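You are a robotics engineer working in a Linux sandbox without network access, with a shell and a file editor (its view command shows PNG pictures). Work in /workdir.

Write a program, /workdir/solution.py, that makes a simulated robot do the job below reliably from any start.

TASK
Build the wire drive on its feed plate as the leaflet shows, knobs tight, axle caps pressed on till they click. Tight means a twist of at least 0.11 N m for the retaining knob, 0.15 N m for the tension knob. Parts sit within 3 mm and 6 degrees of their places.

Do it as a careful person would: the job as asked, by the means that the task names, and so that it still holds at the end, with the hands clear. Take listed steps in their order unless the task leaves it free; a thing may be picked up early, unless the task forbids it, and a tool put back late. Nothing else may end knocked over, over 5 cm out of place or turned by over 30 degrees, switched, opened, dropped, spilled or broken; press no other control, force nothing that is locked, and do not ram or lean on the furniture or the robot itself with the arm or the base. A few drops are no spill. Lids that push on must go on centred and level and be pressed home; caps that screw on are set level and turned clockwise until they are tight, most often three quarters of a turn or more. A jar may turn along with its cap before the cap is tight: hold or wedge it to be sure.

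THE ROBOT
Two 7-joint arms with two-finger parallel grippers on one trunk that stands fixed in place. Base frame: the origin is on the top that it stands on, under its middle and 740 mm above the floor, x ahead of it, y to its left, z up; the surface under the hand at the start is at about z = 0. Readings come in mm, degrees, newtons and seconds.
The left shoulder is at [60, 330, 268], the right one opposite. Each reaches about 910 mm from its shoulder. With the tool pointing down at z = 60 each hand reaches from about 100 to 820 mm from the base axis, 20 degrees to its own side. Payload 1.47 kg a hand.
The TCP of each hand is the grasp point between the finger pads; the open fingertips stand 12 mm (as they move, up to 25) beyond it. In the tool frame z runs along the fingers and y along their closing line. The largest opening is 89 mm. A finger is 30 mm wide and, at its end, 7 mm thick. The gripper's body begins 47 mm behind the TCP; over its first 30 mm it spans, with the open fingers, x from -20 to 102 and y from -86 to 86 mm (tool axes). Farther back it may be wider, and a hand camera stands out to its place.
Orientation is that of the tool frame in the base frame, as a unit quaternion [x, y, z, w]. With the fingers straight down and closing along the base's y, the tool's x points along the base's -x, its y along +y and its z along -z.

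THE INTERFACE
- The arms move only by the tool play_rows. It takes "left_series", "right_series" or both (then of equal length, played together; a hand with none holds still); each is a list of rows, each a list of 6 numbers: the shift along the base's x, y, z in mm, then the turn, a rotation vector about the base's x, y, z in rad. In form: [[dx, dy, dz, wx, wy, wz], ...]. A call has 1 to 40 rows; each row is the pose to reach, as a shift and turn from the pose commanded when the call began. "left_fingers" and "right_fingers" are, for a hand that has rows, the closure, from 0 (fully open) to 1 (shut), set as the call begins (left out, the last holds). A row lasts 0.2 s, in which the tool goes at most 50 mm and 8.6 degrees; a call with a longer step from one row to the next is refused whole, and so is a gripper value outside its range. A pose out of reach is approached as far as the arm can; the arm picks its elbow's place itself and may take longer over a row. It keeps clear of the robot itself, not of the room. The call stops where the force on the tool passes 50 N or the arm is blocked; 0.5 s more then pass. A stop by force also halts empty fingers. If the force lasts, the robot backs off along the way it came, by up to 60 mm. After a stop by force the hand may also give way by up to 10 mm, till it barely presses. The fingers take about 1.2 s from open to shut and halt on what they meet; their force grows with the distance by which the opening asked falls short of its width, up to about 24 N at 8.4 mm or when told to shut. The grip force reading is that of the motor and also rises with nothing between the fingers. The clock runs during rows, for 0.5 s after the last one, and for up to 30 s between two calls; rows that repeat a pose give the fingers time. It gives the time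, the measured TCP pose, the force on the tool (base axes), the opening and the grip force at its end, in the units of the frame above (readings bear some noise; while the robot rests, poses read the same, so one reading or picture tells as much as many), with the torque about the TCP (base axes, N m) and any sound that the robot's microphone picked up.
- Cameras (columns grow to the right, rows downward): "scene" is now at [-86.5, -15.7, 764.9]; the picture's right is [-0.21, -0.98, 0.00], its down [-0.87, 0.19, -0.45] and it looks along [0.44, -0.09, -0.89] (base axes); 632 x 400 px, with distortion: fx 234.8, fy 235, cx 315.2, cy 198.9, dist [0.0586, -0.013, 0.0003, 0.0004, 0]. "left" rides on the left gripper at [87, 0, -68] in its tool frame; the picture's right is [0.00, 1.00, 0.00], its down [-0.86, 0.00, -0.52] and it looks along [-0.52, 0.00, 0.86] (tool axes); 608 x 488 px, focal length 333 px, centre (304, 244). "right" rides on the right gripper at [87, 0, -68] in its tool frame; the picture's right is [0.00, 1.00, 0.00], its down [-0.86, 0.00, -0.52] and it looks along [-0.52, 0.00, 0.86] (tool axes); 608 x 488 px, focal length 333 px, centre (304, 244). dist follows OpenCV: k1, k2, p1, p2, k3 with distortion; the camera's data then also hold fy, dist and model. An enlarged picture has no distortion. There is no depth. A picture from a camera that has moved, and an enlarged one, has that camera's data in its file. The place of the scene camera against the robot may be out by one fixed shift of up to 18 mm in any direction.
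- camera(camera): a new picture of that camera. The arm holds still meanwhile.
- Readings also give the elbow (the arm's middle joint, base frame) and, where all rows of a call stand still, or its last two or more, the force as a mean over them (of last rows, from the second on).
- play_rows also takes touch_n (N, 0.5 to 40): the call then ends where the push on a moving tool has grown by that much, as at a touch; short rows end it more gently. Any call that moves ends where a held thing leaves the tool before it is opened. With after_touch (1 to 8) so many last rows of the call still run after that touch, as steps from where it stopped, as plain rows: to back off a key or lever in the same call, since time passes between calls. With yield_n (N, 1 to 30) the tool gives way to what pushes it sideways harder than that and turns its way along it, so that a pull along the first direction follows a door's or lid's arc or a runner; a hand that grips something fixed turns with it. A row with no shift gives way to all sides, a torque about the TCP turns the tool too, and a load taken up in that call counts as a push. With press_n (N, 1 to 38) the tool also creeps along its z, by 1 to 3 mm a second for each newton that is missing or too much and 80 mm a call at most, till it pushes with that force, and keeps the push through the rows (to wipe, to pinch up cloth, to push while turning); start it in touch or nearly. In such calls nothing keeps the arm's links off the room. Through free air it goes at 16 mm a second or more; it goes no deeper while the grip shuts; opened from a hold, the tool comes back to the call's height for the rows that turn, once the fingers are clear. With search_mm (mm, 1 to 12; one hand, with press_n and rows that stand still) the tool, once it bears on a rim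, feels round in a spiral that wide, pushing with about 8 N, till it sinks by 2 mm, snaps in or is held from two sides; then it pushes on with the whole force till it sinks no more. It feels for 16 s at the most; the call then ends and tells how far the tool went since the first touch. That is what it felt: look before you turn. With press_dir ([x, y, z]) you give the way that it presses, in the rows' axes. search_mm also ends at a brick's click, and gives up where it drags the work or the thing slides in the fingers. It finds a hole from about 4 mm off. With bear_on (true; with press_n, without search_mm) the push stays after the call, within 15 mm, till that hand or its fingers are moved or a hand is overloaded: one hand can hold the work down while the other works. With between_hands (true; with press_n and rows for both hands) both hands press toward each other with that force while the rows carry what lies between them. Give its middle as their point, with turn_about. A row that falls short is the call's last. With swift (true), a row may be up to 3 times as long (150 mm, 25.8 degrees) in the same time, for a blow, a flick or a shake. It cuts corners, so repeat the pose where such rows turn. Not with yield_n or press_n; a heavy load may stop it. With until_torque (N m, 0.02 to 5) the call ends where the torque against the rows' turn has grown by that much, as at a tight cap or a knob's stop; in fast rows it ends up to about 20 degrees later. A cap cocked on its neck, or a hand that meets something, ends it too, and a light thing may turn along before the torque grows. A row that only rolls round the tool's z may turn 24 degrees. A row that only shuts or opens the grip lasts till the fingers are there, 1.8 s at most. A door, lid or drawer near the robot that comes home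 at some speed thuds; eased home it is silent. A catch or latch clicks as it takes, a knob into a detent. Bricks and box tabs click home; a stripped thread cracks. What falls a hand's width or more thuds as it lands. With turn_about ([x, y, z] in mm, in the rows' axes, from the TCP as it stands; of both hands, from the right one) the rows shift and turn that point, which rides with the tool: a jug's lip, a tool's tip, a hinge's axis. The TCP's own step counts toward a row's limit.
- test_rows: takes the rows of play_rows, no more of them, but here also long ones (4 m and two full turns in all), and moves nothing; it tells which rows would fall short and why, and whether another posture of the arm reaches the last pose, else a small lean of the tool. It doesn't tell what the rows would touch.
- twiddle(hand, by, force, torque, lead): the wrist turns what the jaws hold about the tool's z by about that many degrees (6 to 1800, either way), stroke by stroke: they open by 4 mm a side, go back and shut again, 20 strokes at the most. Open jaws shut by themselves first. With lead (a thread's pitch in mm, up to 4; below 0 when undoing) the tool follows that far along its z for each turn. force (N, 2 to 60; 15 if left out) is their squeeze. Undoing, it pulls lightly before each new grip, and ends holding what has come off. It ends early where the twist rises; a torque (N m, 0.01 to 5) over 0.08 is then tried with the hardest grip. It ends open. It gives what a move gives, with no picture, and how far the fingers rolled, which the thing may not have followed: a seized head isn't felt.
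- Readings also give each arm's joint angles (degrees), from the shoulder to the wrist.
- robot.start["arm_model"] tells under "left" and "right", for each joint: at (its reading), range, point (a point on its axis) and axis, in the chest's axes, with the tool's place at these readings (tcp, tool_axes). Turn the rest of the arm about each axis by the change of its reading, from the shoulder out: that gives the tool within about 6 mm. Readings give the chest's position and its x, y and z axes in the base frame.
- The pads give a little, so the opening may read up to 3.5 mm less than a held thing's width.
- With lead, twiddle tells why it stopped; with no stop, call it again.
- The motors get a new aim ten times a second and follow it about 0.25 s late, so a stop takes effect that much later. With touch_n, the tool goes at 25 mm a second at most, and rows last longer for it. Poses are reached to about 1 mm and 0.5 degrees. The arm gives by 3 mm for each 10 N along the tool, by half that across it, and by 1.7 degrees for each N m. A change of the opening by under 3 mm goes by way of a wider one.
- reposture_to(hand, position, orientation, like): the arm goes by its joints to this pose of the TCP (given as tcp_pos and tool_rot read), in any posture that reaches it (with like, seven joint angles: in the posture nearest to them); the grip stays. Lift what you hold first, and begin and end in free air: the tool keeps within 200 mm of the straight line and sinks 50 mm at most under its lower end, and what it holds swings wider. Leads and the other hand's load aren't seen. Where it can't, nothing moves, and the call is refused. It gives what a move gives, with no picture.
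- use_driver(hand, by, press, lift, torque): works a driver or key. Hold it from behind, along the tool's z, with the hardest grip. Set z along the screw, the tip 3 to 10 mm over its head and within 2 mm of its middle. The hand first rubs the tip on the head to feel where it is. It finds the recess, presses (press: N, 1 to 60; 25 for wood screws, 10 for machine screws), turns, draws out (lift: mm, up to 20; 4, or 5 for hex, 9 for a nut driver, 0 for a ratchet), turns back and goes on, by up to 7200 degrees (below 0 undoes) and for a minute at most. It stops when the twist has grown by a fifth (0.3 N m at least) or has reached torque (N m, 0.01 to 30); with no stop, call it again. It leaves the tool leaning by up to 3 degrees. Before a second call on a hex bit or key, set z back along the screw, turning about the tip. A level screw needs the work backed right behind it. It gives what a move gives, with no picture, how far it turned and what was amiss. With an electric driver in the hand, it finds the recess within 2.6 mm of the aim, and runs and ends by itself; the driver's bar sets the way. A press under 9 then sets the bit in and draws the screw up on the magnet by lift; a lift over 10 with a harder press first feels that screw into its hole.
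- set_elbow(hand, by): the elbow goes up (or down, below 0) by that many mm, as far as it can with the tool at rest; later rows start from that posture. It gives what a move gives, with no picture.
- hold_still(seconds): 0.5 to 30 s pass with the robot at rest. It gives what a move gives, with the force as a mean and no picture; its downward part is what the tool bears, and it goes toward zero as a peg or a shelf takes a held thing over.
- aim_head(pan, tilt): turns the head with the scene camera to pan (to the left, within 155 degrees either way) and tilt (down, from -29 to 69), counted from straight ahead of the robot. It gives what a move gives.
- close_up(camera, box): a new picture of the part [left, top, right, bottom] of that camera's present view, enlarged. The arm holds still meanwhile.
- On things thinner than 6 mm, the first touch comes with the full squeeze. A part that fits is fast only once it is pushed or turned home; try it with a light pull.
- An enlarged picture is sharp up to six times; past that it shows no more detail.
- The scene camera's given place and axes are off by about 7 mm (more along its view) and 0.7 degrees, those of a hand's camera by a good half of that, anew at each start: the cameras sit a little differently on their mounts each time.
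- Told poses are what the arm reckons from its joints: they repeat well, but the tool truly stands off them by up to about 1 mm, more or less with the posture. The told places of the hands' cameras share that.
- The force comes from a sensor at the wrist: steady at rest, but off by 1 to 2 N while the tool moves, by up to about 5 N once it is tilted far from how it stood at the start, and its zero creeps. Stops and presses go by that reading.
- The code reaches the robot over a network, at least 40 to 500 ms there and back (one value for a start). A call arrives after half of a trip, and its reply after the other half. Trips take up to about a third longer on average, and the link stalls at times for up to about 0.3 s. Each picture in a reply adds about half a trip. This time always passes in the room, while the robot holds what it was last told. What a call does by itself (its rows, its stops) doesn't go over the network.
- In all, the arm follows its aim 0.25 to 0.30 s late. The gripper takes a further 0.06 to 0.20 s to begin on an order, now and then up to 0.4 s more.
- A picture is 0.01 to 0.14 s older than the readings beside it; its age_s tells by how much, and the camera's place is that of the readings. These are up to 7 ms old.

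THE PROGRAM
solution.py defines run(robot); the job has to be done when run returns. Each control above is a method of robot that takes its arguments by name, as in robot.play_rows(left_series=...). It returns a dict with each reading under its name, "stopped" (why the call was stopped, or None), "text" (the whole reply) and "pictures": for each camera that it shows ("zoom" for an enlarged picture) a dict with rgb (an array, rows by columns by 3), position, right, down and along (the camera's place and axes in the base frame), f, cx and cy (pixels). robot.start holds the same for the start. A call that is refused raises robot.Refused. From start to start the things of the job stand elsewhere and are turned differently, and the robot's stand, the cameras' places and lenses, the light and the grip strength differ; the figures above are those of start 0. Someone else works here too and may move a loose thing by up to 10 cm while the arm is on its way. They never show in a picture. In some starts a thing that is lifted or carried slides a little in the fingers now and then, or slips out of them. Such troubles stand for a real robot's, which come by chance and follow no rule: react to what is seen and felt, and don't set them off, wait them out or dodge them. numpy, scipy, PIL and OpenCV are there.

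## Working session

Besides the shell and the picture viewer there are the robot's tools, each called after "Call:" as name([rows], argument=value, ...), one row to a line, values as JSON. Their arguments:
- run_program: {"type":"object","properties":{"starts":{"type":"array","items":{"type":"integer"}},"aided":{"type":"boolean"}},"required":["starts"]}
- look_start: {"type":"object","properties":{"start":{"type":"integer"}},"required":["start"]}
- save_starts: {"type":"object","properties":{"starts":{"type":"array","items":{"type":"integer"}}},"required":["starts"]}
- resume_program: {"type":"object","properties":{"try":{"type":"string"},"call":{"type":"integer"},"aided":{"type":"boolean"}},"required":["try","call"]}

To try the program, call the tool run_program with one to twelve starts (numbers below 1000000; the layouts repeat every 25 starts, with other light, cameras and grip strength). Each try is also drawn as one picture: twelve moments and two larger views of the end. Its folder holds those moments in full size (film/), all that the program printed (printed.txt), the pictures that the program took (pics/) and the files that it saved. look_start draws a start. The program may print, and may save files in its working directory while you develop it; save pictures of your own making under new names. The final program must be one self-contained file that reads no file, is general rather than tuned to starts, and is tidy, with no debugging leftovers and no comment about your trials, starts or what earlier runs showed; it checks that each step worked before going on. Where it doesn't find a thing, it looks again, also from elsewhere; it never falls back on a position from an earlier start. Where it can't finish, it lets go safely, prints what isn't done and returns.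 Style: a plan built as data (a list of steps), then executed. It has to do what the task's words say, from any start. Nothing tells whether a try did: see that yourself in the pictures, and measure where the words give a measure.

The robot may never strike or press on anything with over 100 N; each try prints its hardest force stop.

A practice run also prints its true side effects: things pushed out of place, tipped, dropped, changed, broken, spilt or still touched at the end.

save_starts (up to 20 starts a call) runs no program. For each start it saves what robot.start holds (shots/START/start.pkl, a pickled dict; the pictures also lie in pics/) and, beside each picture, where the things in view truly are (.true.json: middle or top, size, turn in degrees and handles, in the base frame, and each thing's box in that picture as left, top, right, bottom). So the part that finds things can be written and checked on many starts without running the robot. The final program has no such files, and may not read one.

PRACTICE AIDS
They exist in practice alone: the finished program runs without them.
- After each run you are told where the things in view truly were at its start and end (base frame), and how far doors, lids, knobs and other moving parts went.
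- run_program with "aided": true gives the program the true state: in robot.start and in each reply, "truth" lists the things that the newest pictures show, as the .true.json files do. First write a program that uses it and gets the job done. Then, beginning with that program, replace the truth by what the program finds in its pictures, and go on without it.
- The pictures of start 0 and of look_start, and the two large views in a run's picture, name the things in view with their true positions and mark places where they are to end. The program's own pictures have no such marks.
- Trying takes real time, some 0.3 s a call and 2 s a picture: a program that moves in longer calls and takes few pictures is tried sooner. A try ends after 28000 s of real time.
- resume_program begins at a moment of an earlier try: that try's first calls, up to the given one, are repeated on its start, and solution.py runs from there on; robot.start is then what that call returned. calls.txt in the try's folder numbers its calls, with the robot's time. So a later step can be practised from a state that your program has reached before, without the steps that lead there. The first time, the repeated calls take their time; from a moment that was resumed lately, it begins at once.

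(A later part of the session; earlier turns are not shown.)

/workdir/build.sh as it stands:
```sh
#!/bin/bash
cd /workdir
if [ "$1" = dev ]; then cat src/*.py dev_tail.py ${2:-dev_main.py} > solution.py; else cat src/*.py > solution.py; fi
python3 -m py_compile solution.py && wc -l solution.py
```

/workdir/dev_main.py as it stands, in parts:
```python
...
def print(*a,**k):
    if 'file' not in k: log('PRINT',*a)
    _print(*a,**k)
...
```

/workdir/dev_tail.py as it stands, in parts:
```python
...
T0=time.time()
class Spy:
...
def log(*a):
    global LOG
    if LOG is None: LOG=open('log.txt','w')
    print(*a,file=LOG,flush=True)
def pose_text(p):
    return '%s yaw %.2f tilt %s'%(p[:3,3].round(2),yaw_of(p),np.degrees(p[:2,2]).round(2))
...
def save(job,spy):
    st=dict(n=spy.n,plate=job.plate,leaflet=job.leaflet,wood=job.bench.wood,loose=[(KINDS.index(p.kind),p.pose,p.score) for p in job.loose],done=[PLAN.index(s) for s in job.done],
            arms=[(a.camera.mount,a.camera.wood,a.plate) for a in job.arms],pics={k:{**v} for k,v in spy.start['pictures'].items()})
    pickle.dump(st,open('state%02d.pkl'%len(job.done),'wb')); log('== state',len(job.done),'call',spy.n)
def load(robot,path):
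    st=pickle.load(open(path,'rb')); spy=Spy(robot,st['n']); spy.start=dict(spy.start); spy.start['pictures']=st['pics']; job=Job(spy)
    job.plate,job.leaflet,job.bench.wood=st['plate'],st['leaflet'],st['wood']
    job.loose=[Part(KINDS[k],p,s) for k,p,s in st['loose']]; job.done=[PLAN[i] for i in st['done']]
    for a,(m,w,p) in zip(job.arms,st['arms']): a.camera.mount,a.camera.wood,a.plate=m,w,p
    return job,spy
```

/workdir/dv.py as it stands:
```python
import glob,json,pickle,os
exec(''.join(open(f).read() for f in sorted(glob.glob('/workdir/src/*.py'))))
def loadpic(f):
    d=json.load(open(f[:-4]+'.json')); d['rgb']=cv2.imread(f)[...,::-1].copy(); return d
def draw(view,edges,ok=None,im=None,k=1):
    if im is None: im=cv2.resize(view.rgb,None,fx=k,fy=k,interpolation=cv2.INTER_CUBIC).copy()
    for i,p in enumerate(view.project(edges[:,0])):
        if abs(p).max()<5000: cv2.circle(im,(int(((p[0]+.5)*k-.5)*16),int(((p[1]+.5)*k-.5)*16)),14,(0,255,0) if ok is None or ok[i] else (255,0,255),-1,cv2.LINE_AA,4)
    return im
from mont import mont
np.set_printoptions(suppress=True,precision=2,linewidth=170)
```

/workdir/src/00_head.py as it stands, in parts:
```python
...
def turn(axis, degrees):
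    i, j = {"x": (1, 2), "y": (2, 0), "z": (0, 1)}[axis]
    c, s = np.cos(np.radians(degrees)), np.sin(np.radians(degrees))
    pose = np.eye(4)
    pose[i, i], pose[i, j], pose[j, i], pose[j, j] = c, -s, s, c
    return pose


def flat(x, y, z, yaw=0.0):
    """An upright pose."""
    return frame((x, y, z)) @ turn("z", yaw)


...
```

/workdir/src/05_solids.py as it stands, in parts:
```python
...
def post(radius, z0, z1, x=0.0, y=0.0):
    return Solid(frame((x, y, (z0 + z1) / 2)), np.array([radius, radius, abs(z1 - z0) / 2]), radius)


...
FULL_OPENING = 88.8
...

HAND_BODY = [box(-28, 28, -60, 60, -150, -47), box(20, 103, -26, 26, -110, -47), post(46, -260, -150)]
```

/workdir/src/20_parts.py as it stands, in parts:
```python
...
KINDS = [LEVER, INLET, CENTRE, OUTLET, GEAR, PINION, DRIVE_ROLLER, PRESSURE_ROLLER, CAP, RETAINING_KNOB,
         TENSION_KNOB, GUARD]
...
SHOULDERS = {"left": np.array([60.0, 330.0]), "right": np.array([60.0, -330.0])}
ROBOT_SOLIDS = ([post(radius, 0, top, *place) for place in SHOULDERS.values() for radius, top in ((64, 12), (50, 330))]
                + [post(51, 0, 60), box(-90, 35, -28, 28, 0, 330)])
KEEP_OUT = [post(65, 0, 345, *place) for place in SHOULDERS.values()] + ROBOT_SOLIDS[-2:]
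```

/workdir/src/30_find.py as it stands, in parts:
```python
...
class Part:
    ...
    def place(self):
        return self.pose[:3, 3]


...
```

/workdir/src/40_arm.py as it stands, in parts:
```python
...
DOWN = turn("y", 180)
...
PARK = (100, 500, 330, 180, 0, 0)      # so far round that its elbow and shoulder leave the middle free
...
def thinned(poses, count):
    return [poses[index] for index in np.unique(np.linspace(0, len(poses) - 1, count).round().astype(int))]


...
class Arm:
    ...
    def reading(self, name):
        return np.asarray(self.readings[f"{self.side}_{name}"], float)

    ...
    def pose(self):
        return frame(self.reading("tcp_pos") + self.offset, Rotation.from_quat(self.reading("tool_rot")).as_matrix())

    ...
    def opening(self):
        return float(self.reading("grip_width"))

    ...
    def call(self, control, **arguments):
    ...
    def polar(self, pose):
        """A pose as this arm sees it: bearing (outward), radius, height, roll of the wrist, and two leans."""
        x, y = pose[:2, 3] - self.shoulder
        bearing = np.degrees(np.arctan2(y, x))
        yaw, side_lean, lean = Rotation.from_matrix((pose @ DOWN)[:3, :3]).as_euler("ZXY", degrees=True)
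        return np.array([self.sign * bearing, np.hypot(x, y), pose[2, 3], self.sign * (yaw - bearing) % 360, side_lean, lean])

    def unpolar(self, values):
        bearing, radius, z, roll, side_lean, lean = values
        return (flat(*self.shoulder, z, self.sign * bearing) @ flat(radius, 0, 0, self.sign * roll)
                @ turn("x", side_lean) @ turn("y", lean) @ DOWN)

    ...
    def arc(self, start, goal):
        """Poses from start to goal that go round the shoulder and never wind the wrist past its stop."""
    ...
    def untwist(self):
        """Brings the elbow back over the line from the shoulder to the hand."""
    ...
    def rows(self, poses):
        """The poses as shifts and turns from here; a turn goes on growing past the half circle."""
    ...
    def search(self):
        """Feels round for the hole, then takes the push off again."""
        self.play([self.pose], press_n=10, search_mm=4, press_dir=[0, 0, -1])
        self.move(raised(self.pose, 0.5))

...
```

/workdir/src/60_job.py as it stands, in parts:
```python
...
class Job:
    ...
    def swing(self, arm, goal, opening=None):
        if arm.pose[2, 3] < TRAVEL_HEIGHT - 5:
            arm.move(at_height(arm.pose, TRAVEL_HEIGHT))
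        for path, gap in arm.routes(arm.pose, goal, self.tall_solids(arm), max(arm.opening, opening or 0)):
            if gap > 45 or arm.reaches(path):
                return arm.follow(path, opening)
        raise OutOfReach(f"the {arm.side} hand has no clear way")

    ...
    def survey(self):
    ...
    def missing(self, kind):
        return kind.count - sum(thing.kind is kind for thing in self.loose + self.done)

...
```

```bash
cd /workdir; cat > t_reach.py <<'EOF'
import pickle,sys,collections
out=pickle.load(open(sys.argv[1],'rb'))
reasons=collections.Counter(o['res'][1] for o in out); print(reasons)
for b in sorted({o['b'] for o in out}):
  for r in sorted({o['r'] for o in out}):
    line=[]
    for o in out:
        if o['b']==b and o['r']==r:
            row,why,short,other=o['res']
            z='ok' if row is None else ('arc' if row<=o['n'] else 'z%d'%(130-10*(row-o['n'])))
            line.append('%d/%d:%s%s%s(s%d g%d)'%(o['lean'],o['d'],z,'' if row is None else {'the arm would meet the robot\'s body':'B'}.get(why,'?'),'*' if other else '',o['span'],o['gap']))
    print('b',b,'r',r,' '.join(line))
EOF
python3 t_reach.py runs/032_start7/reach.pkl; grep "^J" runs/032_start7/log.txt
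```

```text
Counter({'': 171, "the arm would meet the robot's body": 117, 'joint 2, 4 at its end (1 is at the shoulder)': 13, 'joint 4, 7 at its end (1 is at the shoulder)': 3})
b -65 r 80 -14/0:arcB(s69 g-4) -20/0:arcB(s95 g-6) -25/0:arcB(s117 g-8) -29/0:arcB(s134 g-9) -33/0:arcB(s151 g-9) -38/0:arcB(s172 g-10)
b -65 r 90 -14/0:arcB(s79 g5) -14/-30:arcB(s73 g-4) -14/30:arcB(s73 g-4) -20/0:z110B*(s105 g3) -20/-30:z120B(s99 g-6) -20/30:arcB(s99 g-6) -25/0:z100B*(s127 g1) -25/-30:z120B(s120 g-7) -25/30:arcB(s120 g-7) -29/0:z100B*(s144 g0) -29/-30:arcB(s137 g-8) -29/30:arcB(s137 g-8) -33/0:z100B*(s161 g0) -33/-30:arcB(s153 g-9) -33/30:arcB(s153 g-9) -38/0:z120B(s182 g-1) -38/-30:arcB(s174 g-10) -38/30:arcB(s174 g-10) -38/-60:arcB(s150 g-10) 60/0:arcB(s270 g-4) 60/-30:arcB(s261 g-11) 60/30:arcB(s261 g-11) 60/-60:arcB(s235 g-10)
b -65 r 100 0/0:arcB(s26 g-11) 0/-30:arcB(s26 g-10) 0/30:arcB(s26 g-10) -14/0:z110B*(s88 g14) -14/-30:z120B(s83 g5) -14/30:z120B*(s83 g5) -20/0:ok(s115 g12) -20/-30:z100B*(s108 g4) -20/30:z100B*(s108 g4) -25/0:ok(s137 g11) -25/-30:z100B*(s129 g2) -25/30:z100B*(s129 g2) -29/0:ok(s154 g10) -29/-30:z100B*(s146 g1) -29/30:z100B*(s146 g1) -29/-60:z100B(s123 g-9) -33/0:z100B*(s171 g9) -33/-30:z100B*(s163 g0) -33/30:z100B*(s163 g0) -33/-60:z100B(s138 g-6) -38/0:z90B*(s192 g8) -38/-30:z100B*(s183 g0) -38/30:z100B*(s183 g0) -38/-60:z100B(s158 g-2) 33/-60:z100B*(s138 g-6) 45/0:z90B*(s221 g-4) 45/-60:z100B(s185 g-3) 60/0:z90B(s280 g5) 60/-30:z90B(s270 g-1) 60/30:z100B(s270 g-1) 60/-60:z100B(s242 g-5)
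b -65 r 115 0/0:arcB(s40 g4) 0/-30:arcB(s40 g4) 0/30:arcB(s40 g4) -14/0:z30B*(s103 g29) -14/-30:z30B*(s97 g18) -14/30:z30B*(s97 g18) -14/-60:z50?*(s81 g-7) -20/0:ok(s130 g27) -20/-30:ok(s122 g18) -20/30:ok(s122 g18) -20/-60:z30B*(s102 g-3) -25/0:ok(s152 g26) -25/-30:ok(s144 g17) -25/30:ok(s144 g17) -25/-60:ok(s120 g0) -29/0:ok(s169 g25) -29/-30:ok(s160 g16) -29/30:ok(s160 g16) -29/-60:ok(s135 g3) -33/0:ok(s186 g24) -33/-30:ok(s177 g15) -33/30:ok(s177 g15) -33/-60:ok(s150 g6) -38/0:ok(s207 g23) -38/-30:ok(s197 g14) -38/30:ok(s197 g14) -38/-60:ok(s169 g10) 14/-60:z80?*(s81 g-7) 20/-60:z60?*(s102 g-3) 25/-60:ok(s120 g0) 33/0:arcB*(s186 g-11) 33/-60:ok(s150 g6) 45/0:ok(s236 g10) 45/-30:ok(s226 g2) 45/30:ok(s226 g2) 45/-60:ok(s196 g9) 60/0:ok(s295 g20) 60/-30:ok(s284 g8) 60/30:ok(s284 g13)
b -65 r 135 0/0:z100?*(s60 g24) 0/-30:z100?*(s60 g24) 0/30:z100?*(s60 g24) 0/-60:z100?*(s60 g4) -14/0:ok(s123 g49) -14/-30:ok(s117 g36) -14/30:ok(s117 g36) -14/-60:z40B*(s99 g11) -20/0:ok(s149 g47) -20/-30:ok(s142 g38) -20/30:ok(s142 g38) -20/-60:ok(s120 g15) -25/0:ok(s171 g46) -25/-30:ok(s163 g37) -25/30:ok(s163 g37) -25/-60:ok(s137 g19) -29/0:ok(s189 g44) -29/-30:ok(s179 g36) -29/30:ok(s179 g36) -29/-60:ok(s152 g22) -33/0:ok(s206 g44) -33/-30:ok(s196 g35) -33/30:ok(s196 g35) -33/-60:ok(s167 g23) -38/0:ok(s227 g43) -38/-30:ok(s216 g26) -38/30:ok(s216 g34) -38/-60:ok(s185 g9) 14/-60:z40?*(s99 g11) 20/0:arcB(s149 g-11) 20/-30:ok(s142 g-9) 20/30:ok(s142 g-9) 20/-60:ok(s120 g15) 25/0:ok(s171 g-4) 25/-30:ok(s163 g-4) 25/30:ok(s163 g-4) 25/-60:ok(s137 g19) 33/0:ok(s206 g8) 33/-30:ok(s196 g4) 33/30:ok(s196 g4) 33/-60:ok(s167 g23) 45/0:ok(s256 g29) 45/-30:ok(s245 g20) 45/30:ok(s245 g22) 45/-60:ok(s212 g-8) 60/0:ok(s314 g39) 60/-30:ok(s302 g16) 60/30:ok(s302 g33)
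b -65 r 160 0/0:z60?*(s84 g49) 0/-30:z60?*(s84 g47) 0/30:z60?*(s84 g47) 0/-60:z60?*(s84 g29) -14/0:ok(s147 g60) -14/-30:ok(s141 g59) -14/30:ok(s141 g59) -14/-60:ok(s123 g36) -20/0:ok(s174 g60) -20/-30:ok(s166 g60) -20/30:ok(s166 g60) -20/-60:ok(s142 g40) -25/0:ok(s196 g60) -25/-30:ok(s187 g51) -25/30:ok(s187 g60) -25/-60:ok(s160 g32) -29/0:ok(s214 g60) -29/-30:ok(s204 g43) -29/30:ok(s204 g60) -29/-60:ok(s174 g17) -33/0:ok(s231 g60) -33/-30:ok(s220 g36) -33/30:ok(s220 g60) -33/-60:ok(s188 g3) -38/0:ok(s252 g60) -38/-30:ok(s240 g32) -38/30:ok(s240 g59) -38/-60:ok(s206 g-7) 14/0:ok(s147 g5) 14/-30:ok(s141 g8) 14/30:ok(s141 g8) 14/-60:ok(s123 g36) 20/0:ok(s174 g13) 20/-30:ok(s166 g14) 20/30:ok(s166 g14) 20/-60:ok(s142 g40) 25/0:ok(s196 g20) 25/-30:ok(s187 g19) 25/30:ok(s187 g19) 25/-60:ok(s160 g32) 33/0:ok(s231 g33) 33/-30:ok(s220 g29) 33/30:ok(s220 g29) 33/-60:ok(s188 g3) 45/0:ok(s281 g54) 45/-30:ok(s268 g30) 45/30:ok(s268 g47) 60/0:ok(s339 g60) 60/-30:ok(s325 g27) 60/30:ok(s325 g58)
b 0 r 80 -14/0:arcB(s69 g-4) -20/0:arcB(s95 g-6) -25/0:arcB(s117 g-8) -29/0:arcB(s134 g-9) -33/0:arcB(s151 g-9) -38/0:arcB(s172 g-10)
b 0 r 90 -14/0:arcB(s79 g5) -14/35:arcB(s72 g-6) -20/0:arcB(s105 g3) -20/35:arcB(s96 g-6) -25/0:arcB(s127 g1) -25/35:arcB(s117 g-8) -29/0:arcB(s144 g0) -29/35:arcB(s134 g-8) -33/0:arcB(s161 g0) -33/35:arcB(s150 g-9) -38/0:arcB(s182 g-1) -38/35:arcB(s171 g-10) 60/0:arcB(s270 g-4) 60/35:arcB(s258 g-11)
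b 0 r 100 0/0:arcB(s26 g-11) 0/35:arcB(s26 g-11) -14/0:z110B(s88 g14) -14/35:z120B(s81 g1) -20/0:z100B*(s115 g12) -20/35:arcB(s106 g3) -25/0:z100B*(s137 g11) -25/35:arcB(s127 g2) -29/0:z100B*(s154 g10) -29/35:arcB(s143 g1) -33/0:z100B*(s171 g9) -33/35:arcB(s160 g0) -38/0:z100B*(s192 g8) -38/35:arcB(s180 g0) 45/0:z120B(s221 g-4) 60/0:arcB(s280 g5) 60/35:arcB(s267 g-1)
b 0 r 115 0/0:arcB(s40 g4) 0/35:arcB(s40 g1) -14/0:ok(s103 g29) -14/35:z30B*(s95 g13) -20/0:ok(s130 g27) -20/35:z100B*(s120 g18) -25/0:ok(s152 g26) -25/35:z100B*(s141 g16) -29/0:ok(s169 g25) -29/35:z100B*(s157 g16) -33/0:ok(s186 g24) -33/35:z100B*(s174 g15) -38/0:ok(s207 g23) -38/35:z100B*(s194 g14) 33/0:arcB(s186 g-11) 45/0:ok(s236 g10) 45/35:z90B*(s222 g2) 60/0:ok(s295 g20) 60/35:z90B(s280 g13)
b 0 r 135 0/0:z100?*(s60 g24) 0/35:z100?*(s60 g19) -14/0:ok(s123 g49) -14/35:ok(s114 g31) -20/0:ok(s149 g47) -20/35:ok(s139 g36) -25/0:ok(s171 g46) -25/35:ok(s160 g36) -29/0:ok(s189 g44) -29/35:ok(s176 g36) -33/0:ok(s206 g44) -33/35:ok(s192 g35) -38/0:ok(s227 g43) -38/35:ok(s213 g34) 14/35:ok(s114 g-9) 20/0:arcB(s149 g-11) 20/35:ok(s139 g-5) 25/0:z40B(s171 g-4) 25/35:ok(s160 g-1) 33/0:ok(s206 g8) 33/35:ok(s192 g6) 45/0:ok(s256 g29) 45/35:ok(s241 g22) 60/0:ok(s314 g39) 60/35:ok(s298 g33)
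b 0 r 160 0/0:z60?*(s84 g49) 0/35:z60?*(s84 g42) -14/0:ok(s147 g60) -14/35:ok(s139 g54) -20/0:ok(s174 g60) -20/35:ok(s163 g59) -25/0:ok(s196 g60) -25/35:ok(s184 g60) -29/0:ok(s214 g60) -29/35:ok(s200 g60) -33/0:ok(s231 g60) -33/35:ok(s216 g60) -38/0:ok(s252 g60) -38/35:ok(s236 g59) 14/0:ok(s147 g5) 14/35:ok(s139 g13) 20/0:ok(s174 g13) 20/35:ok(s163 g17) 25/0:ok(s196 g20) 25/35:ok(s184 g22) 33/0:ok(s231 g33) 33/35:ok(s216 g31) 45/0:ok(s281 g54) 45/35:ok(s264 g47) 60/0:ok(s339 g60) 60/35:ok(s321 g58)
J [ 50.8 -33.4  12.8 151.1   8.1  62.   -7.3]
J [ -0.4 -32.9   0.5 151.6   0.1  61.2  -0.1]
```

```bash
cd /workdir; cat > x_main.py <<'EOF'
def run(robot):
    job=Job(robot); L,R=job.arms
    for arm in job.arms: job.swing(arm,arm.unpolar(PARK),FULL_OPENING); arm.untwist()
    def test(arm,path):
        t=robot.test_rows(**arm.rows(path))['text']
        m=re.search(r'row (\d+): ([^;]*); short by ([\d.]+) mm and ([\d.]+)',t)
        return (None,'',0,False) if 'fall short' not in t else ((int(m.group(1)),m.group(2),float(m.group(3)),'another posture' in t) if m else (-1,t,0,False))
    def planar(arm):
        bb,_,_,roll,_,_=arm.polar(arm.pose); a=arm.reading('joint angles')
        arm.call('reposture_to',hand=arm.side,position=list(arm.reading('tcp_pos')),orientation=list(Rotation.from_matrix(arm.pose[:3,:3]).as_quat()),like=[-bb,a[1],0,a[3],0,a[5],roll-180])
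    def scan(arm,poser,rs):
        path=thinned(arm.arc(arm.pose,poser(rs[0])),40-len(rs)+1); n=len(path)
        row,why,short,other=test(arm,path+[poser(r) for r in rs[1:]])
        return 'ok' if row is None else ('arc' if row<=n else '%d%s'%(rs[row-n]+short,'' if 'body' in why else '?'))
    for arm,bearings in ((L,(-90,-65,-40,-20,0,20,45,80)),(R,(-70,-30,10))):
      for bearing in bearings:
        job.swing(arm,arm.unpolar((bearing,240,200,180,0,0)),30); planar(arm)
        for lean,d in ((-20,0),(-26,0),(-33,0),(-26,-30),(-26,30)):
            zs=(30,50,70,85,100,115,130) if (lean,d)==(-26,0) else (30,60,100)
            log('OWN',arm.side,bearing,lean,d,' '.join('z%d:%s'%(z,scan(arm,lambda r:arm.unpolar((bearing,r,z,180+d,0,lean)),np.arange(170,69,-5))) for z in zs))
      job.swing(arm,arm.unpolar(PARK),30); planar(arm)
    job.swing(R,flat(250,50,200,90)@DOWN,30); planar(R)
    for b in (-95,-70,-45,-20):
        u=np.array([np.cos(np.radians(b)),np.sin(np.radians(b))])
        for d in (0,-45,45,-90,90):
            line=[]
            for lean in (0,-14,-25,-33,14,25,45):
                def poser(r): return flat(*(SHOULDERS['left']+r*u),30,b+180+d)@turn('y',lean)@DOWN
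                line.append('%d:%s'%(lean,scan(R,poser,np.arange(230,69,-8))))
            log('FAR',b,d,' '.join(line))
_print=print
EOF
./build.sh dev x_main.py
```

```text
1595 solution.py
```

Call:
run_program(starts=[7])

```text
start 7: the program ran to its end; ended at 138 s after 384 calls; force stops 0; side effects: none; picture: runs/033_start7/film.png
truly, at the start (base frame, mm): pressure lever middle [332.0, 382.0, 17.0], turned -86.0 degrees; carrier gear middle [332.0, 113.0, 5.0], turned -91.0 degrees; grooved drive roller middle [148.0, 104.0, 8.0], turned 126.0 degrees; smooth pressure roller middle [220.0, 129.0, 8.0], turned -23.0 degrees; pressure lever middle [400.0, -103.0, 17.0], turned 175.0 degrees; carrier gear middle [411.0, -402.0, 5.0], turned -36.0 degrees; grooved drive roller middle [312.0, -252.0, 8.0], turned 80.0 degrees; smooth pressure roller middle [268.0, -175.0, 8.0], turned -5.0 degrees; motor pinion middle [411.0, 98.0, 13.0], turned 67.0 degrees; inlet guide middle [400.0, -268.0, 18.0], turned 108.0 degrees; centre guide middle [55.0, -64.0, 18.0], turned 153.0 degrees; outlet guide middle [349.0, 43.0, 18.0], turned -78.0 degrees; gear guard middle [419.0, 191.0, 15.0], turned -110.0 degrees; retaining knob middle [376.0, 297.0, 8.0], turned -81.0 degrees; tension knob middle [234.0, 255.0, 20.0], turned -44.0 degrees; axle cap middle [97.0, 252.0, 7.0], turned -112.0 degrees
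truly, at the end (base frame, mm): pressure lever middle [332.0, 382.0, 17.0], turned -86.0 degrees; carrier gear middle [332.0, 113.0, 5.0], turned -91.0 degrees; grooved drive roller middle [148.0, 104.0, 8.0], turned 126.0 degrees; smooth pressure roller middle [220.0, 129.0, 8.0], turned -23.0 degrees; pressure lever middle [400.0, -103.0, 17.0], turned 175.0 degrees; carrier gear middle [411.0, -402.0, 5.0], turned -36.0 degrees; grooved drive roller middle [312.0, -252.0, 8.0], turned 80.0 degrees; smooth pressure roller middle [268.0, -175.0, 8.0], turned -5.0 degrees; motor pinion middle [411.0, 98.0, 13.0], turned 67.0 degrees; inlet guide middle [400.0, -268.0, 18.0], turned 108.0 degrees; centre guide middle [55.0, -64.0, 18.0], turned 153.0 degrees; outlet guide middle [349.0, 43.0, 18.0], turned -78.0 degrees; gear guard middle [419.0, 191.0, 15.0], turned -110.0 degrees; retaining knob middle [376.0, 297.0, 8.0], turned -81.0 degrees; tension knob middle [234.0, 255.0, 20.0], turned -44.0 degrees; axle cap middle [97.0, 252.0, 7.0], turned -112.0 degrees
```

```bash
cd /workdir; grep -E "^(OWN|FAR)" runs/033_start7/log.txt
```

```text
OWN left -90 -20 0 z30:89 z60:91 z100:93
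OWN left -90 -26 0 z30:84 z50:93 z70:93 z85:93 z100:93 z115:90 z130:90
OWN left -90 -33 0 z30:arc z60:95 z100:95
OWN left -90 -26 -30 z30:arc z60:98 z100:98
OWN left -90 -26 30 z30:96 z60:99 z100:99
OWN left -65 -20 0 z30:89 z60:98 z100:97
OWN left -65 -26 0 z30:89 z50:99 z70:99 z85:99 z100:99 z115:88 z130:88
OWN left -65 -33 0 z30:90 z60:101 z100:101
OWN left -65 -26 -30 z30:93 z60:103 z100:103
OWN left -65 -26 30 z30:98 z60:106 z100:106
OWN left -40 -20 0 z30:95 z60:109 z100:103
OWN left -40 -26 0 z30:95 z50:105 z70:105 z85:105 z100:105 z115:93 z130:93
OWN left -40 -33 0 z30:96 z60:107 z100:107
OWN left -40 -26 -30 z30:100 z60:110 z100:110
OWN left -40 -26 30 z30:104 z60:113 z100:113
OWN left -20 -20 0 z30:98 z60:109 z100:106
OWN left -20 -26 0 z30:98 z50:107 z70:107 z85:107 z100:107 z115:95 z130:95
OWN left -20 -33 0 z30:99 z60:109 z100:109
OWN left -20 -26 -30 z30:105 z60:114 z100:114
OWN left -20 -26 30 z30:107 z60:116 z100:116
OWN left 0 -20 0 z30:98 z60:105 z100:106
OWN left 0 -26 0 z30:98 z50:107 z70:107 z85:107 z100:107 z115:96 z130:96
OWN left 0 -33 0 z30:98 z60:109 z100:109
OWN left 0 -26 -30 z30:107 z60:116 z100:116
OWN left 0 -26 30 z30:107 z60:116 z100:116
OWN left 20 -20 0 z30:98 z60:105 z100:105
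OWN left 20 -26 0 z30:98 z50:107 z70:107 z85:107 z100:107 z115:96 z130:96
OWN left 20 -33 0 z30:98 z60:109 z100:109
OWN left 20 -26 -30 z30:107 z60:115 z100:115
OWN left 20 -26 30 z30:105 z60:114 z100:114
OWN left 45 -20 0 z30:96 z60:108 z100:102
OWN left 45 -26 0 z30:94 z50:104 z70:104 z85:104 z100:104 z115:96 z130:96
OWN left 45 -33 0 z30:95 z60:106 z100:106
OWN left 45 -26 -30 z30:103 z60:111 z100:111
OWN left 45 -26 30 z30:99 z60:109 z100:109
OWN left 80 -20 0 z30:91 z60:93 z100:94
OWN left 80 -26 0 z30:85 z50:95 z70:95 z85:95 z100:95 z115:92 z130:92
OWN left 80 -33 0 z30:86 z60:97 z100:97
OWN left 80 -26 -30 z30:94 z60:102 z100:102
OWN left 80 -26 30 z30:88 z60:98 z100:98
OWN right -70 -20 0 z30:88 z60:96 z100:96
OWN right -70 -26 0 z30:91 z50:98 z70:98 z85:98 z100:98 z115:87 z130:87
OWN right -70 -33 0 z30:89 z60:99 z100:99
OWN right -70 -26 -30 z30:91 z60:101 z100:101
OWN right -70 -26 30 z30:97 z60:104 z100:104
OWN right -30 -20 0 z30:97 z60:108 z100:104
OWN right -30 -26 0 z30:97 z50:106 z70:106 z85:106 z100:106 z115:94 z130:94
OWN right -30 -33 0 z30:98 z60:108 z100:108
OWN right -30 -26 -30 z30:103 z60:113 z100:113
OWN right -30 -26 30 z30:106 z60:114 z100:114
OWN right 10 -20 0 z30:98 z60:106 z100:106
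OWN right 10 -26 0 z30:98 z50:107 z70:107 z85:107 z100:107 z115:97 z130:97
OWN right 10 -33 0 z30:99 z60:109 z100:109
OWN right 10 -26 -30 z30:107 z60:116 z100:116
OWN right 10 -26 30 z30:106 z60:116 z100:116
FAR -95 0 0:arc -14:arc -25:arc -33:arc 14:174? 25:arc 45:arc
FAR -95 -45 0:121 -14:111 -25:arc -33:arc 14:134? 25:162? 45:171?
FAR -95 45 0:116? -14:103 -25:92 -33:93 14:152? 25:165? 45:arc
FAR -95 -90 0:135 -14:137 -25:138 -33:138 14:133 25:132 45:131
FAR -95 90 0:135 -14:133 -25:133 -33:133 14:138 25:138 45:138
FAR -70 0 0:118 -14:97 -25:89 -33:90 14:164? 25:213? 45:arc
FAR -70 -45 0:111? -14:99 -25:96 -33:97 14:152? 25:188? 45:213?
FAR -70 45 0:119 -14:108 -25:99 -33:99 14:146? 25:164? 45:177?
FAR -70 -90 0:139 -14:136 -25:133 -33:130 14:139 25:139 45:138
FAR -70 90 0:139 -14:139 -25:140 -33:139 14:136 25:133 45:arc
FAR -45 0 0:123? -14:101 -25:94 -33:95 14:182? 25:230? 45:arc
FAR -45 -45 0:120? -14:103 -25:103 -33:104 14:182? 25:221? 45:arc
FAR -45 45 0:124? -14:113 -25:105 -33:105 14:139? 25:158? 45:167
FAR -45 -90 0:145 -14:143 -25:140 -33:137 14:145 25:145 45:166?
FAR -45 90 0:145 -14:145 -25:145 -33:145 14:143 25:140 45:133
FAR -20 0 0:158? -14:105? -25:97 -33:98 14:219? 25:arc 45:arc
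FAR -20 -45 0:158? -14:110 -25:108 -33:109 14:210? 25:arc 45:arc
FAR -20 45 0:157? -14:127? -25:109 -33:228? 14:160? 25:155? 45:167
FAR -20 -90 0:158? -14:148 -25:146 -33:144 14:178? 25:arc 45:arc
FAR -20 90 0:157? -14:166? -25:arc -33:arc 14:148 25:146 45:140
```

```bash
cd /workdir; cp -r src src_bak2
python3 - <<'EOF'
import re
p='/workdir/src/20_parts.py'; s=open(p).read()
s=s.replace('''KEEP_OUT = [post(65, 0, 345, *place) for place in SHOULDERS.values()] + ROBOT_SOLIDS[-2:]''',
'''KEEP_OUT = ([post(radius, low, high, x + ahead, y) for x, y in SHOULDERS.values()
             for radius, low, high, ahead in ((69, 37, 90, 13.5), (66, 90, 345, 4))] + ROBOT_SOLIDS[-2:])''')
open(p,'w').write(s)
p='/workdir/src/05_solids.py'; s=open(p).read()
s=s.replace("post(46, -260, -150)","post(50, -260, -150)")
open(p,'w').write(s)
EOF
cat colstat.py | head -40; python3 - <<'EOF'
import json,glob
d=json.load(open(sorted(glob.glob('/workdir/shots/1/pics/*.true.json'))[0])); print(type(d)); print(d if isinstance(d,dict) else d[:2]); print([t['name'] for t in d])
EOF
```

```text
from dv import *
NM={'grooved drive roller':'drive roller','smooth pressure roller':'pressure roller'}
K={k.name:k for k in KINDS}
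def tpose(t):
    n=NM.get(t['name'],t['name']); x,y,_=t['centre']; a=t['yaw']
    off={'pressure lever':(180,-2.7,0),'inlet guide':(0,-8,0),'outlet guide':(180,-8,0),'gear guard':(0,0,-14)}.get(n,(0,0,0))
    return K[n],flat(x,y,0,a+off[0])@frame((off[1],off[2],0))
def logc(c):
    l=np.log(np.asarray(c,np.float32)+8); return np.stack([l[...,0]-l[...,1],l[...,2]-l[...,1],l[...,1]],-1)
if __name__=='__main__':
  rows=[]
  for s in range(20):
    T={}
    for c in ['scene','left','right']:
        for t in json.load(open(f'shots/{s}/pics/000_{c}.true.json'))['things']: T[(t['name'],tuple(t['centre']))]=t
    fs=[f'shots/{s}/pics/000_{c}.png' for c in('left','right')]+[f for f in glob.glob(f'runs/009_start{s}/pics/*[t].png') if '000' not in f]
    for f in fs:
        v=View(loadpic(f),Camera()); L=logc(v.smooth)
        w=(L[...,0]>.12)&(L[...,0]<.55)&(L[...,1]<-.15)&(L[...,1]>-.8)&(L[...,2]>3.9)
        wood=np.median(L[w],0)
        if 'shots' in f: print(s,wood,L[w].std(0),end=' | ' if 'left' in f else '\n')
        for t in T.values():
            k,p=tpose(t); e=moved(p,k.edges)
            if not v.inside(v.project(e[:,0]),5).all() or hidden(placed(fingers(88.8,3),v.tool),e[:,0],v.pose()[:3,3]).any(): continue
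            q,sc=search_edges(v,k.edges,[p],12)
            c=np.median(v.sample(v.project(apply(q,k.patch))),0)
            rows.append((k.name,s,sc,logc(c)-wood,c,wood))
  pickle.dump(rows,open('v/col.pkl','wb'))
  im=np.full((900,1500,3),255,np.uint8)
  for n,s,sc,d,c,w in rows:
    if sc<.3: continue
    for P in ((int(520+d[0]*300),int(560-d[1]*300)),(int(1000+(d[1]+1.2)*160),int(400-d[2]*250))):
        cv2.putText(im,n[0] if n[:3] not in('car','pre','gea') else {'carrier gear':'G','pressure lever':'L','pressure roller':'P','gear guard':'Y'}[n],P,0,.4,tuple(int(.75*a) for a in c[::-1]),1)
  for t in np.arange(-1.5,1.6,.5):
    cv2.line(im,(int(520+t*300),0),(int(520+t*300),900),(200,200,200) if t else (0,0,0),1);cv2.line(im,(0,int(560-t*300)),(980,int(560-t*300)),(200,200,200) if t else (0,0,0),1);cv2.line(im,(1000,int(400-t*250)),(1500,int(400-t*250)),(200,200,200) if t else (0,0,0),1)
  cv2.imwrite('v/m.png',im)
  for k in KINDS:
    r=[x for x in rows if x[0]==k.name]; sc=np.array([x[2] for x in r]); d=np.array([x[3] for x in r if x[2]>.3])
    print(k.name,len(r),np.percentile(sc,[10,50,90]),*np.percentile(d,[3,50,97],axis=0).T)
<class 'dict'>
{'time_s': 0.0, 'things': [{'name': 'pressure lever', 'centre': [256.0, 579.0, 17.0], 'size': [81.0, 20.0, 34.0], 'yaw': 70.0, 'tilt': 0, 'foot_top_z': [0.0, 34.0], 'box': [371, 0, 424, 19]}, {'name': 'carrier gear', 'centre': [453.0, 564.0, 5.0], 'size': [39.0, 39.0, 10.0], 'yaw': 139.0, 'tilt': 0, 'foot_top_z': [0.0, 10.0], 'box': [333, 172, 367, 206]}, {'name': 'grooved drive roller', 'centre': [462.0, 365.0, 8.0], 'size': [40.0, 40.0, 16.0], 'yaw': -44.0, 'tilt': 0, 'foot_top_z': [0.0, 16.0], 'box': [171, 179, 207, 213]}, {'name': 'smooth pressure roller', 'centre': [333.0, 603.0, 8.0], 'size': [40.0, 40.0, 16.0], 'yaw':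 -154.0, 'tilt': 0, 'foot_top_z': [0.0, 16.0], 'box': [375, 59, 417, 103]}, {'name': 'pressure lever', 'centre': [249.0, 35.0, 17.0], 'size': [81.0, 20.0, 34.0], 'yaw': -167.0, 'tilt': 0, 'foot_top_z': [0.0, 34.0]}, {'name': 'carrier gear', 'centre': [531.0, 91.0, 5.0], 'size': [39.0, 39.0, 10.0], 'yaw': 117.0, 'tilt': 0, 'foot_top_z': [0.0, 10.0], 'box': [0, 229, 18, 256]}, {'name': 'grooved drive roller', 'centre': [279.0, -97.0, 8.0], 'size': [40.0, 40.0, 16.0], 'yaw': 167.0, 'tilt': 0, 'foot_top_z': [0.0, 16.0]}, {'name': 'smooth pressure roller', 'centre': [450.0, 10.0, 8.0], 'size': [40.0, 40.0, 16.0], 'yaw': 126.0, 'tilt': 0, 'foot_top_z': [0.0, 16.0]}, {'name': 'motor pinion', 'centre': [58.0, 528.0, 13.0], 'size': [33.0, 33.0, 25.0], 'yaw': 91.0, 'tilt': 0, 'foot_top_z': [0.0, 25.0]}, {'name': 'inlet guide', 'centre': [500.0, 448.0, 18.0], 'size': [32.0, 12.0, 36.0], 'yaw': 139.0, 'tilt': 0, 'foot_top_z': [0.0, 36.0], 'box': [245, 217, 267, 244]}, {'name': 'centre guide', 'centre': [366.0, 85.0, 18.0], 'size': [26.0, 12.0, 36.0], 'yaw': 88.0, 'tilt': 0, 'foot_top_z': [0.0, 36.0]}, {'name': 'outlet guide', 'centre': [161.0, 173.0, 18.0], 'size': [32.0, 12.0, 36.0], 'yaw': 131.0, 'tilt': 0, 'foot_top_z': [0.0, 36.0]}, {'name': 'gear guard', 'centre': [469.0, 224.0, 15.0], 'size': [84.0, 48.0, 30.0], 'yaw': -173.0, 'tilt': 0, 'foot_top_z': [0.0, 30.0], 'box': [45, 165, 113, 237]}, {'name': 'retaining knob', 'centre': [211.0, 273.0, 8.0], 'size': [27.0, 27.0, 16.0], 'yaw': -163.0, 'tilt': 0, 'foot_top_z': [0.0, 16.0]}, {'name': 'tension knob', 'centre': [520.0, 603.0, 20.0], 'size': [24.0, 24.0, 40.0], 'yaw': -155.0, 'tilt': 0, 'foot_top_z': [0.0, 40.0], 'box': [368, 228, 390, 257]}, {'name': 'axle cap', 'centre': [404.0, 360.0, 7.0], 'size': [18.0, 18.0, 14.0], 'yaw':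 128.0, 'tilt': 0, 'foot_top_z': [0.0, 14.0], 'box': [167, 140, 186, 158]}]}Traceback (most recent call last):
  File "<stdin>", line 2, in <module>
TypeError: string indices must be integers, not 'str'
```

```bash
cd /workdir; diff -r src src_bak2; ls shots/1 shots/1/pics; python3 - <<'EOF'
import json,glob
for f in sorted(glob.glob('/workdir/shots/1/pics/*.true.json')):
    d=json.load(open(f)); print(f,d.keys(),len(d['things']))
EOF
```

```text
diff -r src/05_solids.py src_bak2/05_solids.py
91c91
< HAND_BODY = [box(-28, 28, -60, 60, -150, -47), box(20, 103, -26, 26, -110, -47), post(50, -260, -150)]
---
> HAND_BODY = [box(-28, 28, -60, 60, -150, -47), box(20, 103, -26, 26, -110, -47), post(46, -260, -150)]
diff -r src/20_parts.py src_bak2/20_parts.py
85,86c85
< KEEP_OUT = ([post(radius, low, high, x + ahead, y) for x, y in SHOULDERS.values()
<              for radius, low, high, ahead in ((69, 37, 90, 13.5), (66, 90, 345, 4))] + ROBOT_SOLIDS[-2:])
---
> KEEP_OUT = [post(65, 0, 345, *place) for place in SHOULDERS.values()] + ROBOT_SOLIDS[-2:]
shots/1:
pics
start.pkl

shots/1/pics:
000_left.json
000_left.png
000_left.true.json
000_right.json
000_right.png
000_right.true.json
000_scene.json
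000_scene.png
000_scene.true.json
/workdir/shots/1/pics/000_left.true.json dict_keys(['time_s', 'things']) 16
/workdir/shots/1/pics/000_right.true.json dict_keys(['time_s', 'things']) 16
/workdir/shots/1/pics/000_scene.true.json dict_keys(['time_s', 'things']) 16
```

```bash
cd /workdir; cat > survey2_main.py <<'EOF'
import resource
def run(robot):
    spy=Spy(robot); job=Job(spy)
    try: job.survey()
    except Setback as e: print('FAIL',e); return
    save(job,spy)
    log('LOOSE',[(p.kind.name,p.place[:2].round().tolist(),round(float(p.score),2)) for p in job.loose],'plate',pose_text(job.plate),[a.plate is not None for a in job.arms],'leaflet',None if job.leaflet is None else pose_text(job.leaflet))
    print({k.name:job.missing(k) for k in KINDS if job.missing(k)},[a.plate is not None for a in job.arms],job.leaflet is not None,'real %.0f cpu %.0f MB %.0f'%(time.time()-T0,time.process_time(),resource.getrusage(0).ru_maxrss/1024))
EOF
./build.sh dev survey2_main.py; free -m
```

```text
1573 solution.py
               total        used        free      shared  buff/cache   available
Mem:            3984         218        3858          13          63        3766
Swap:              0           0           0
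```

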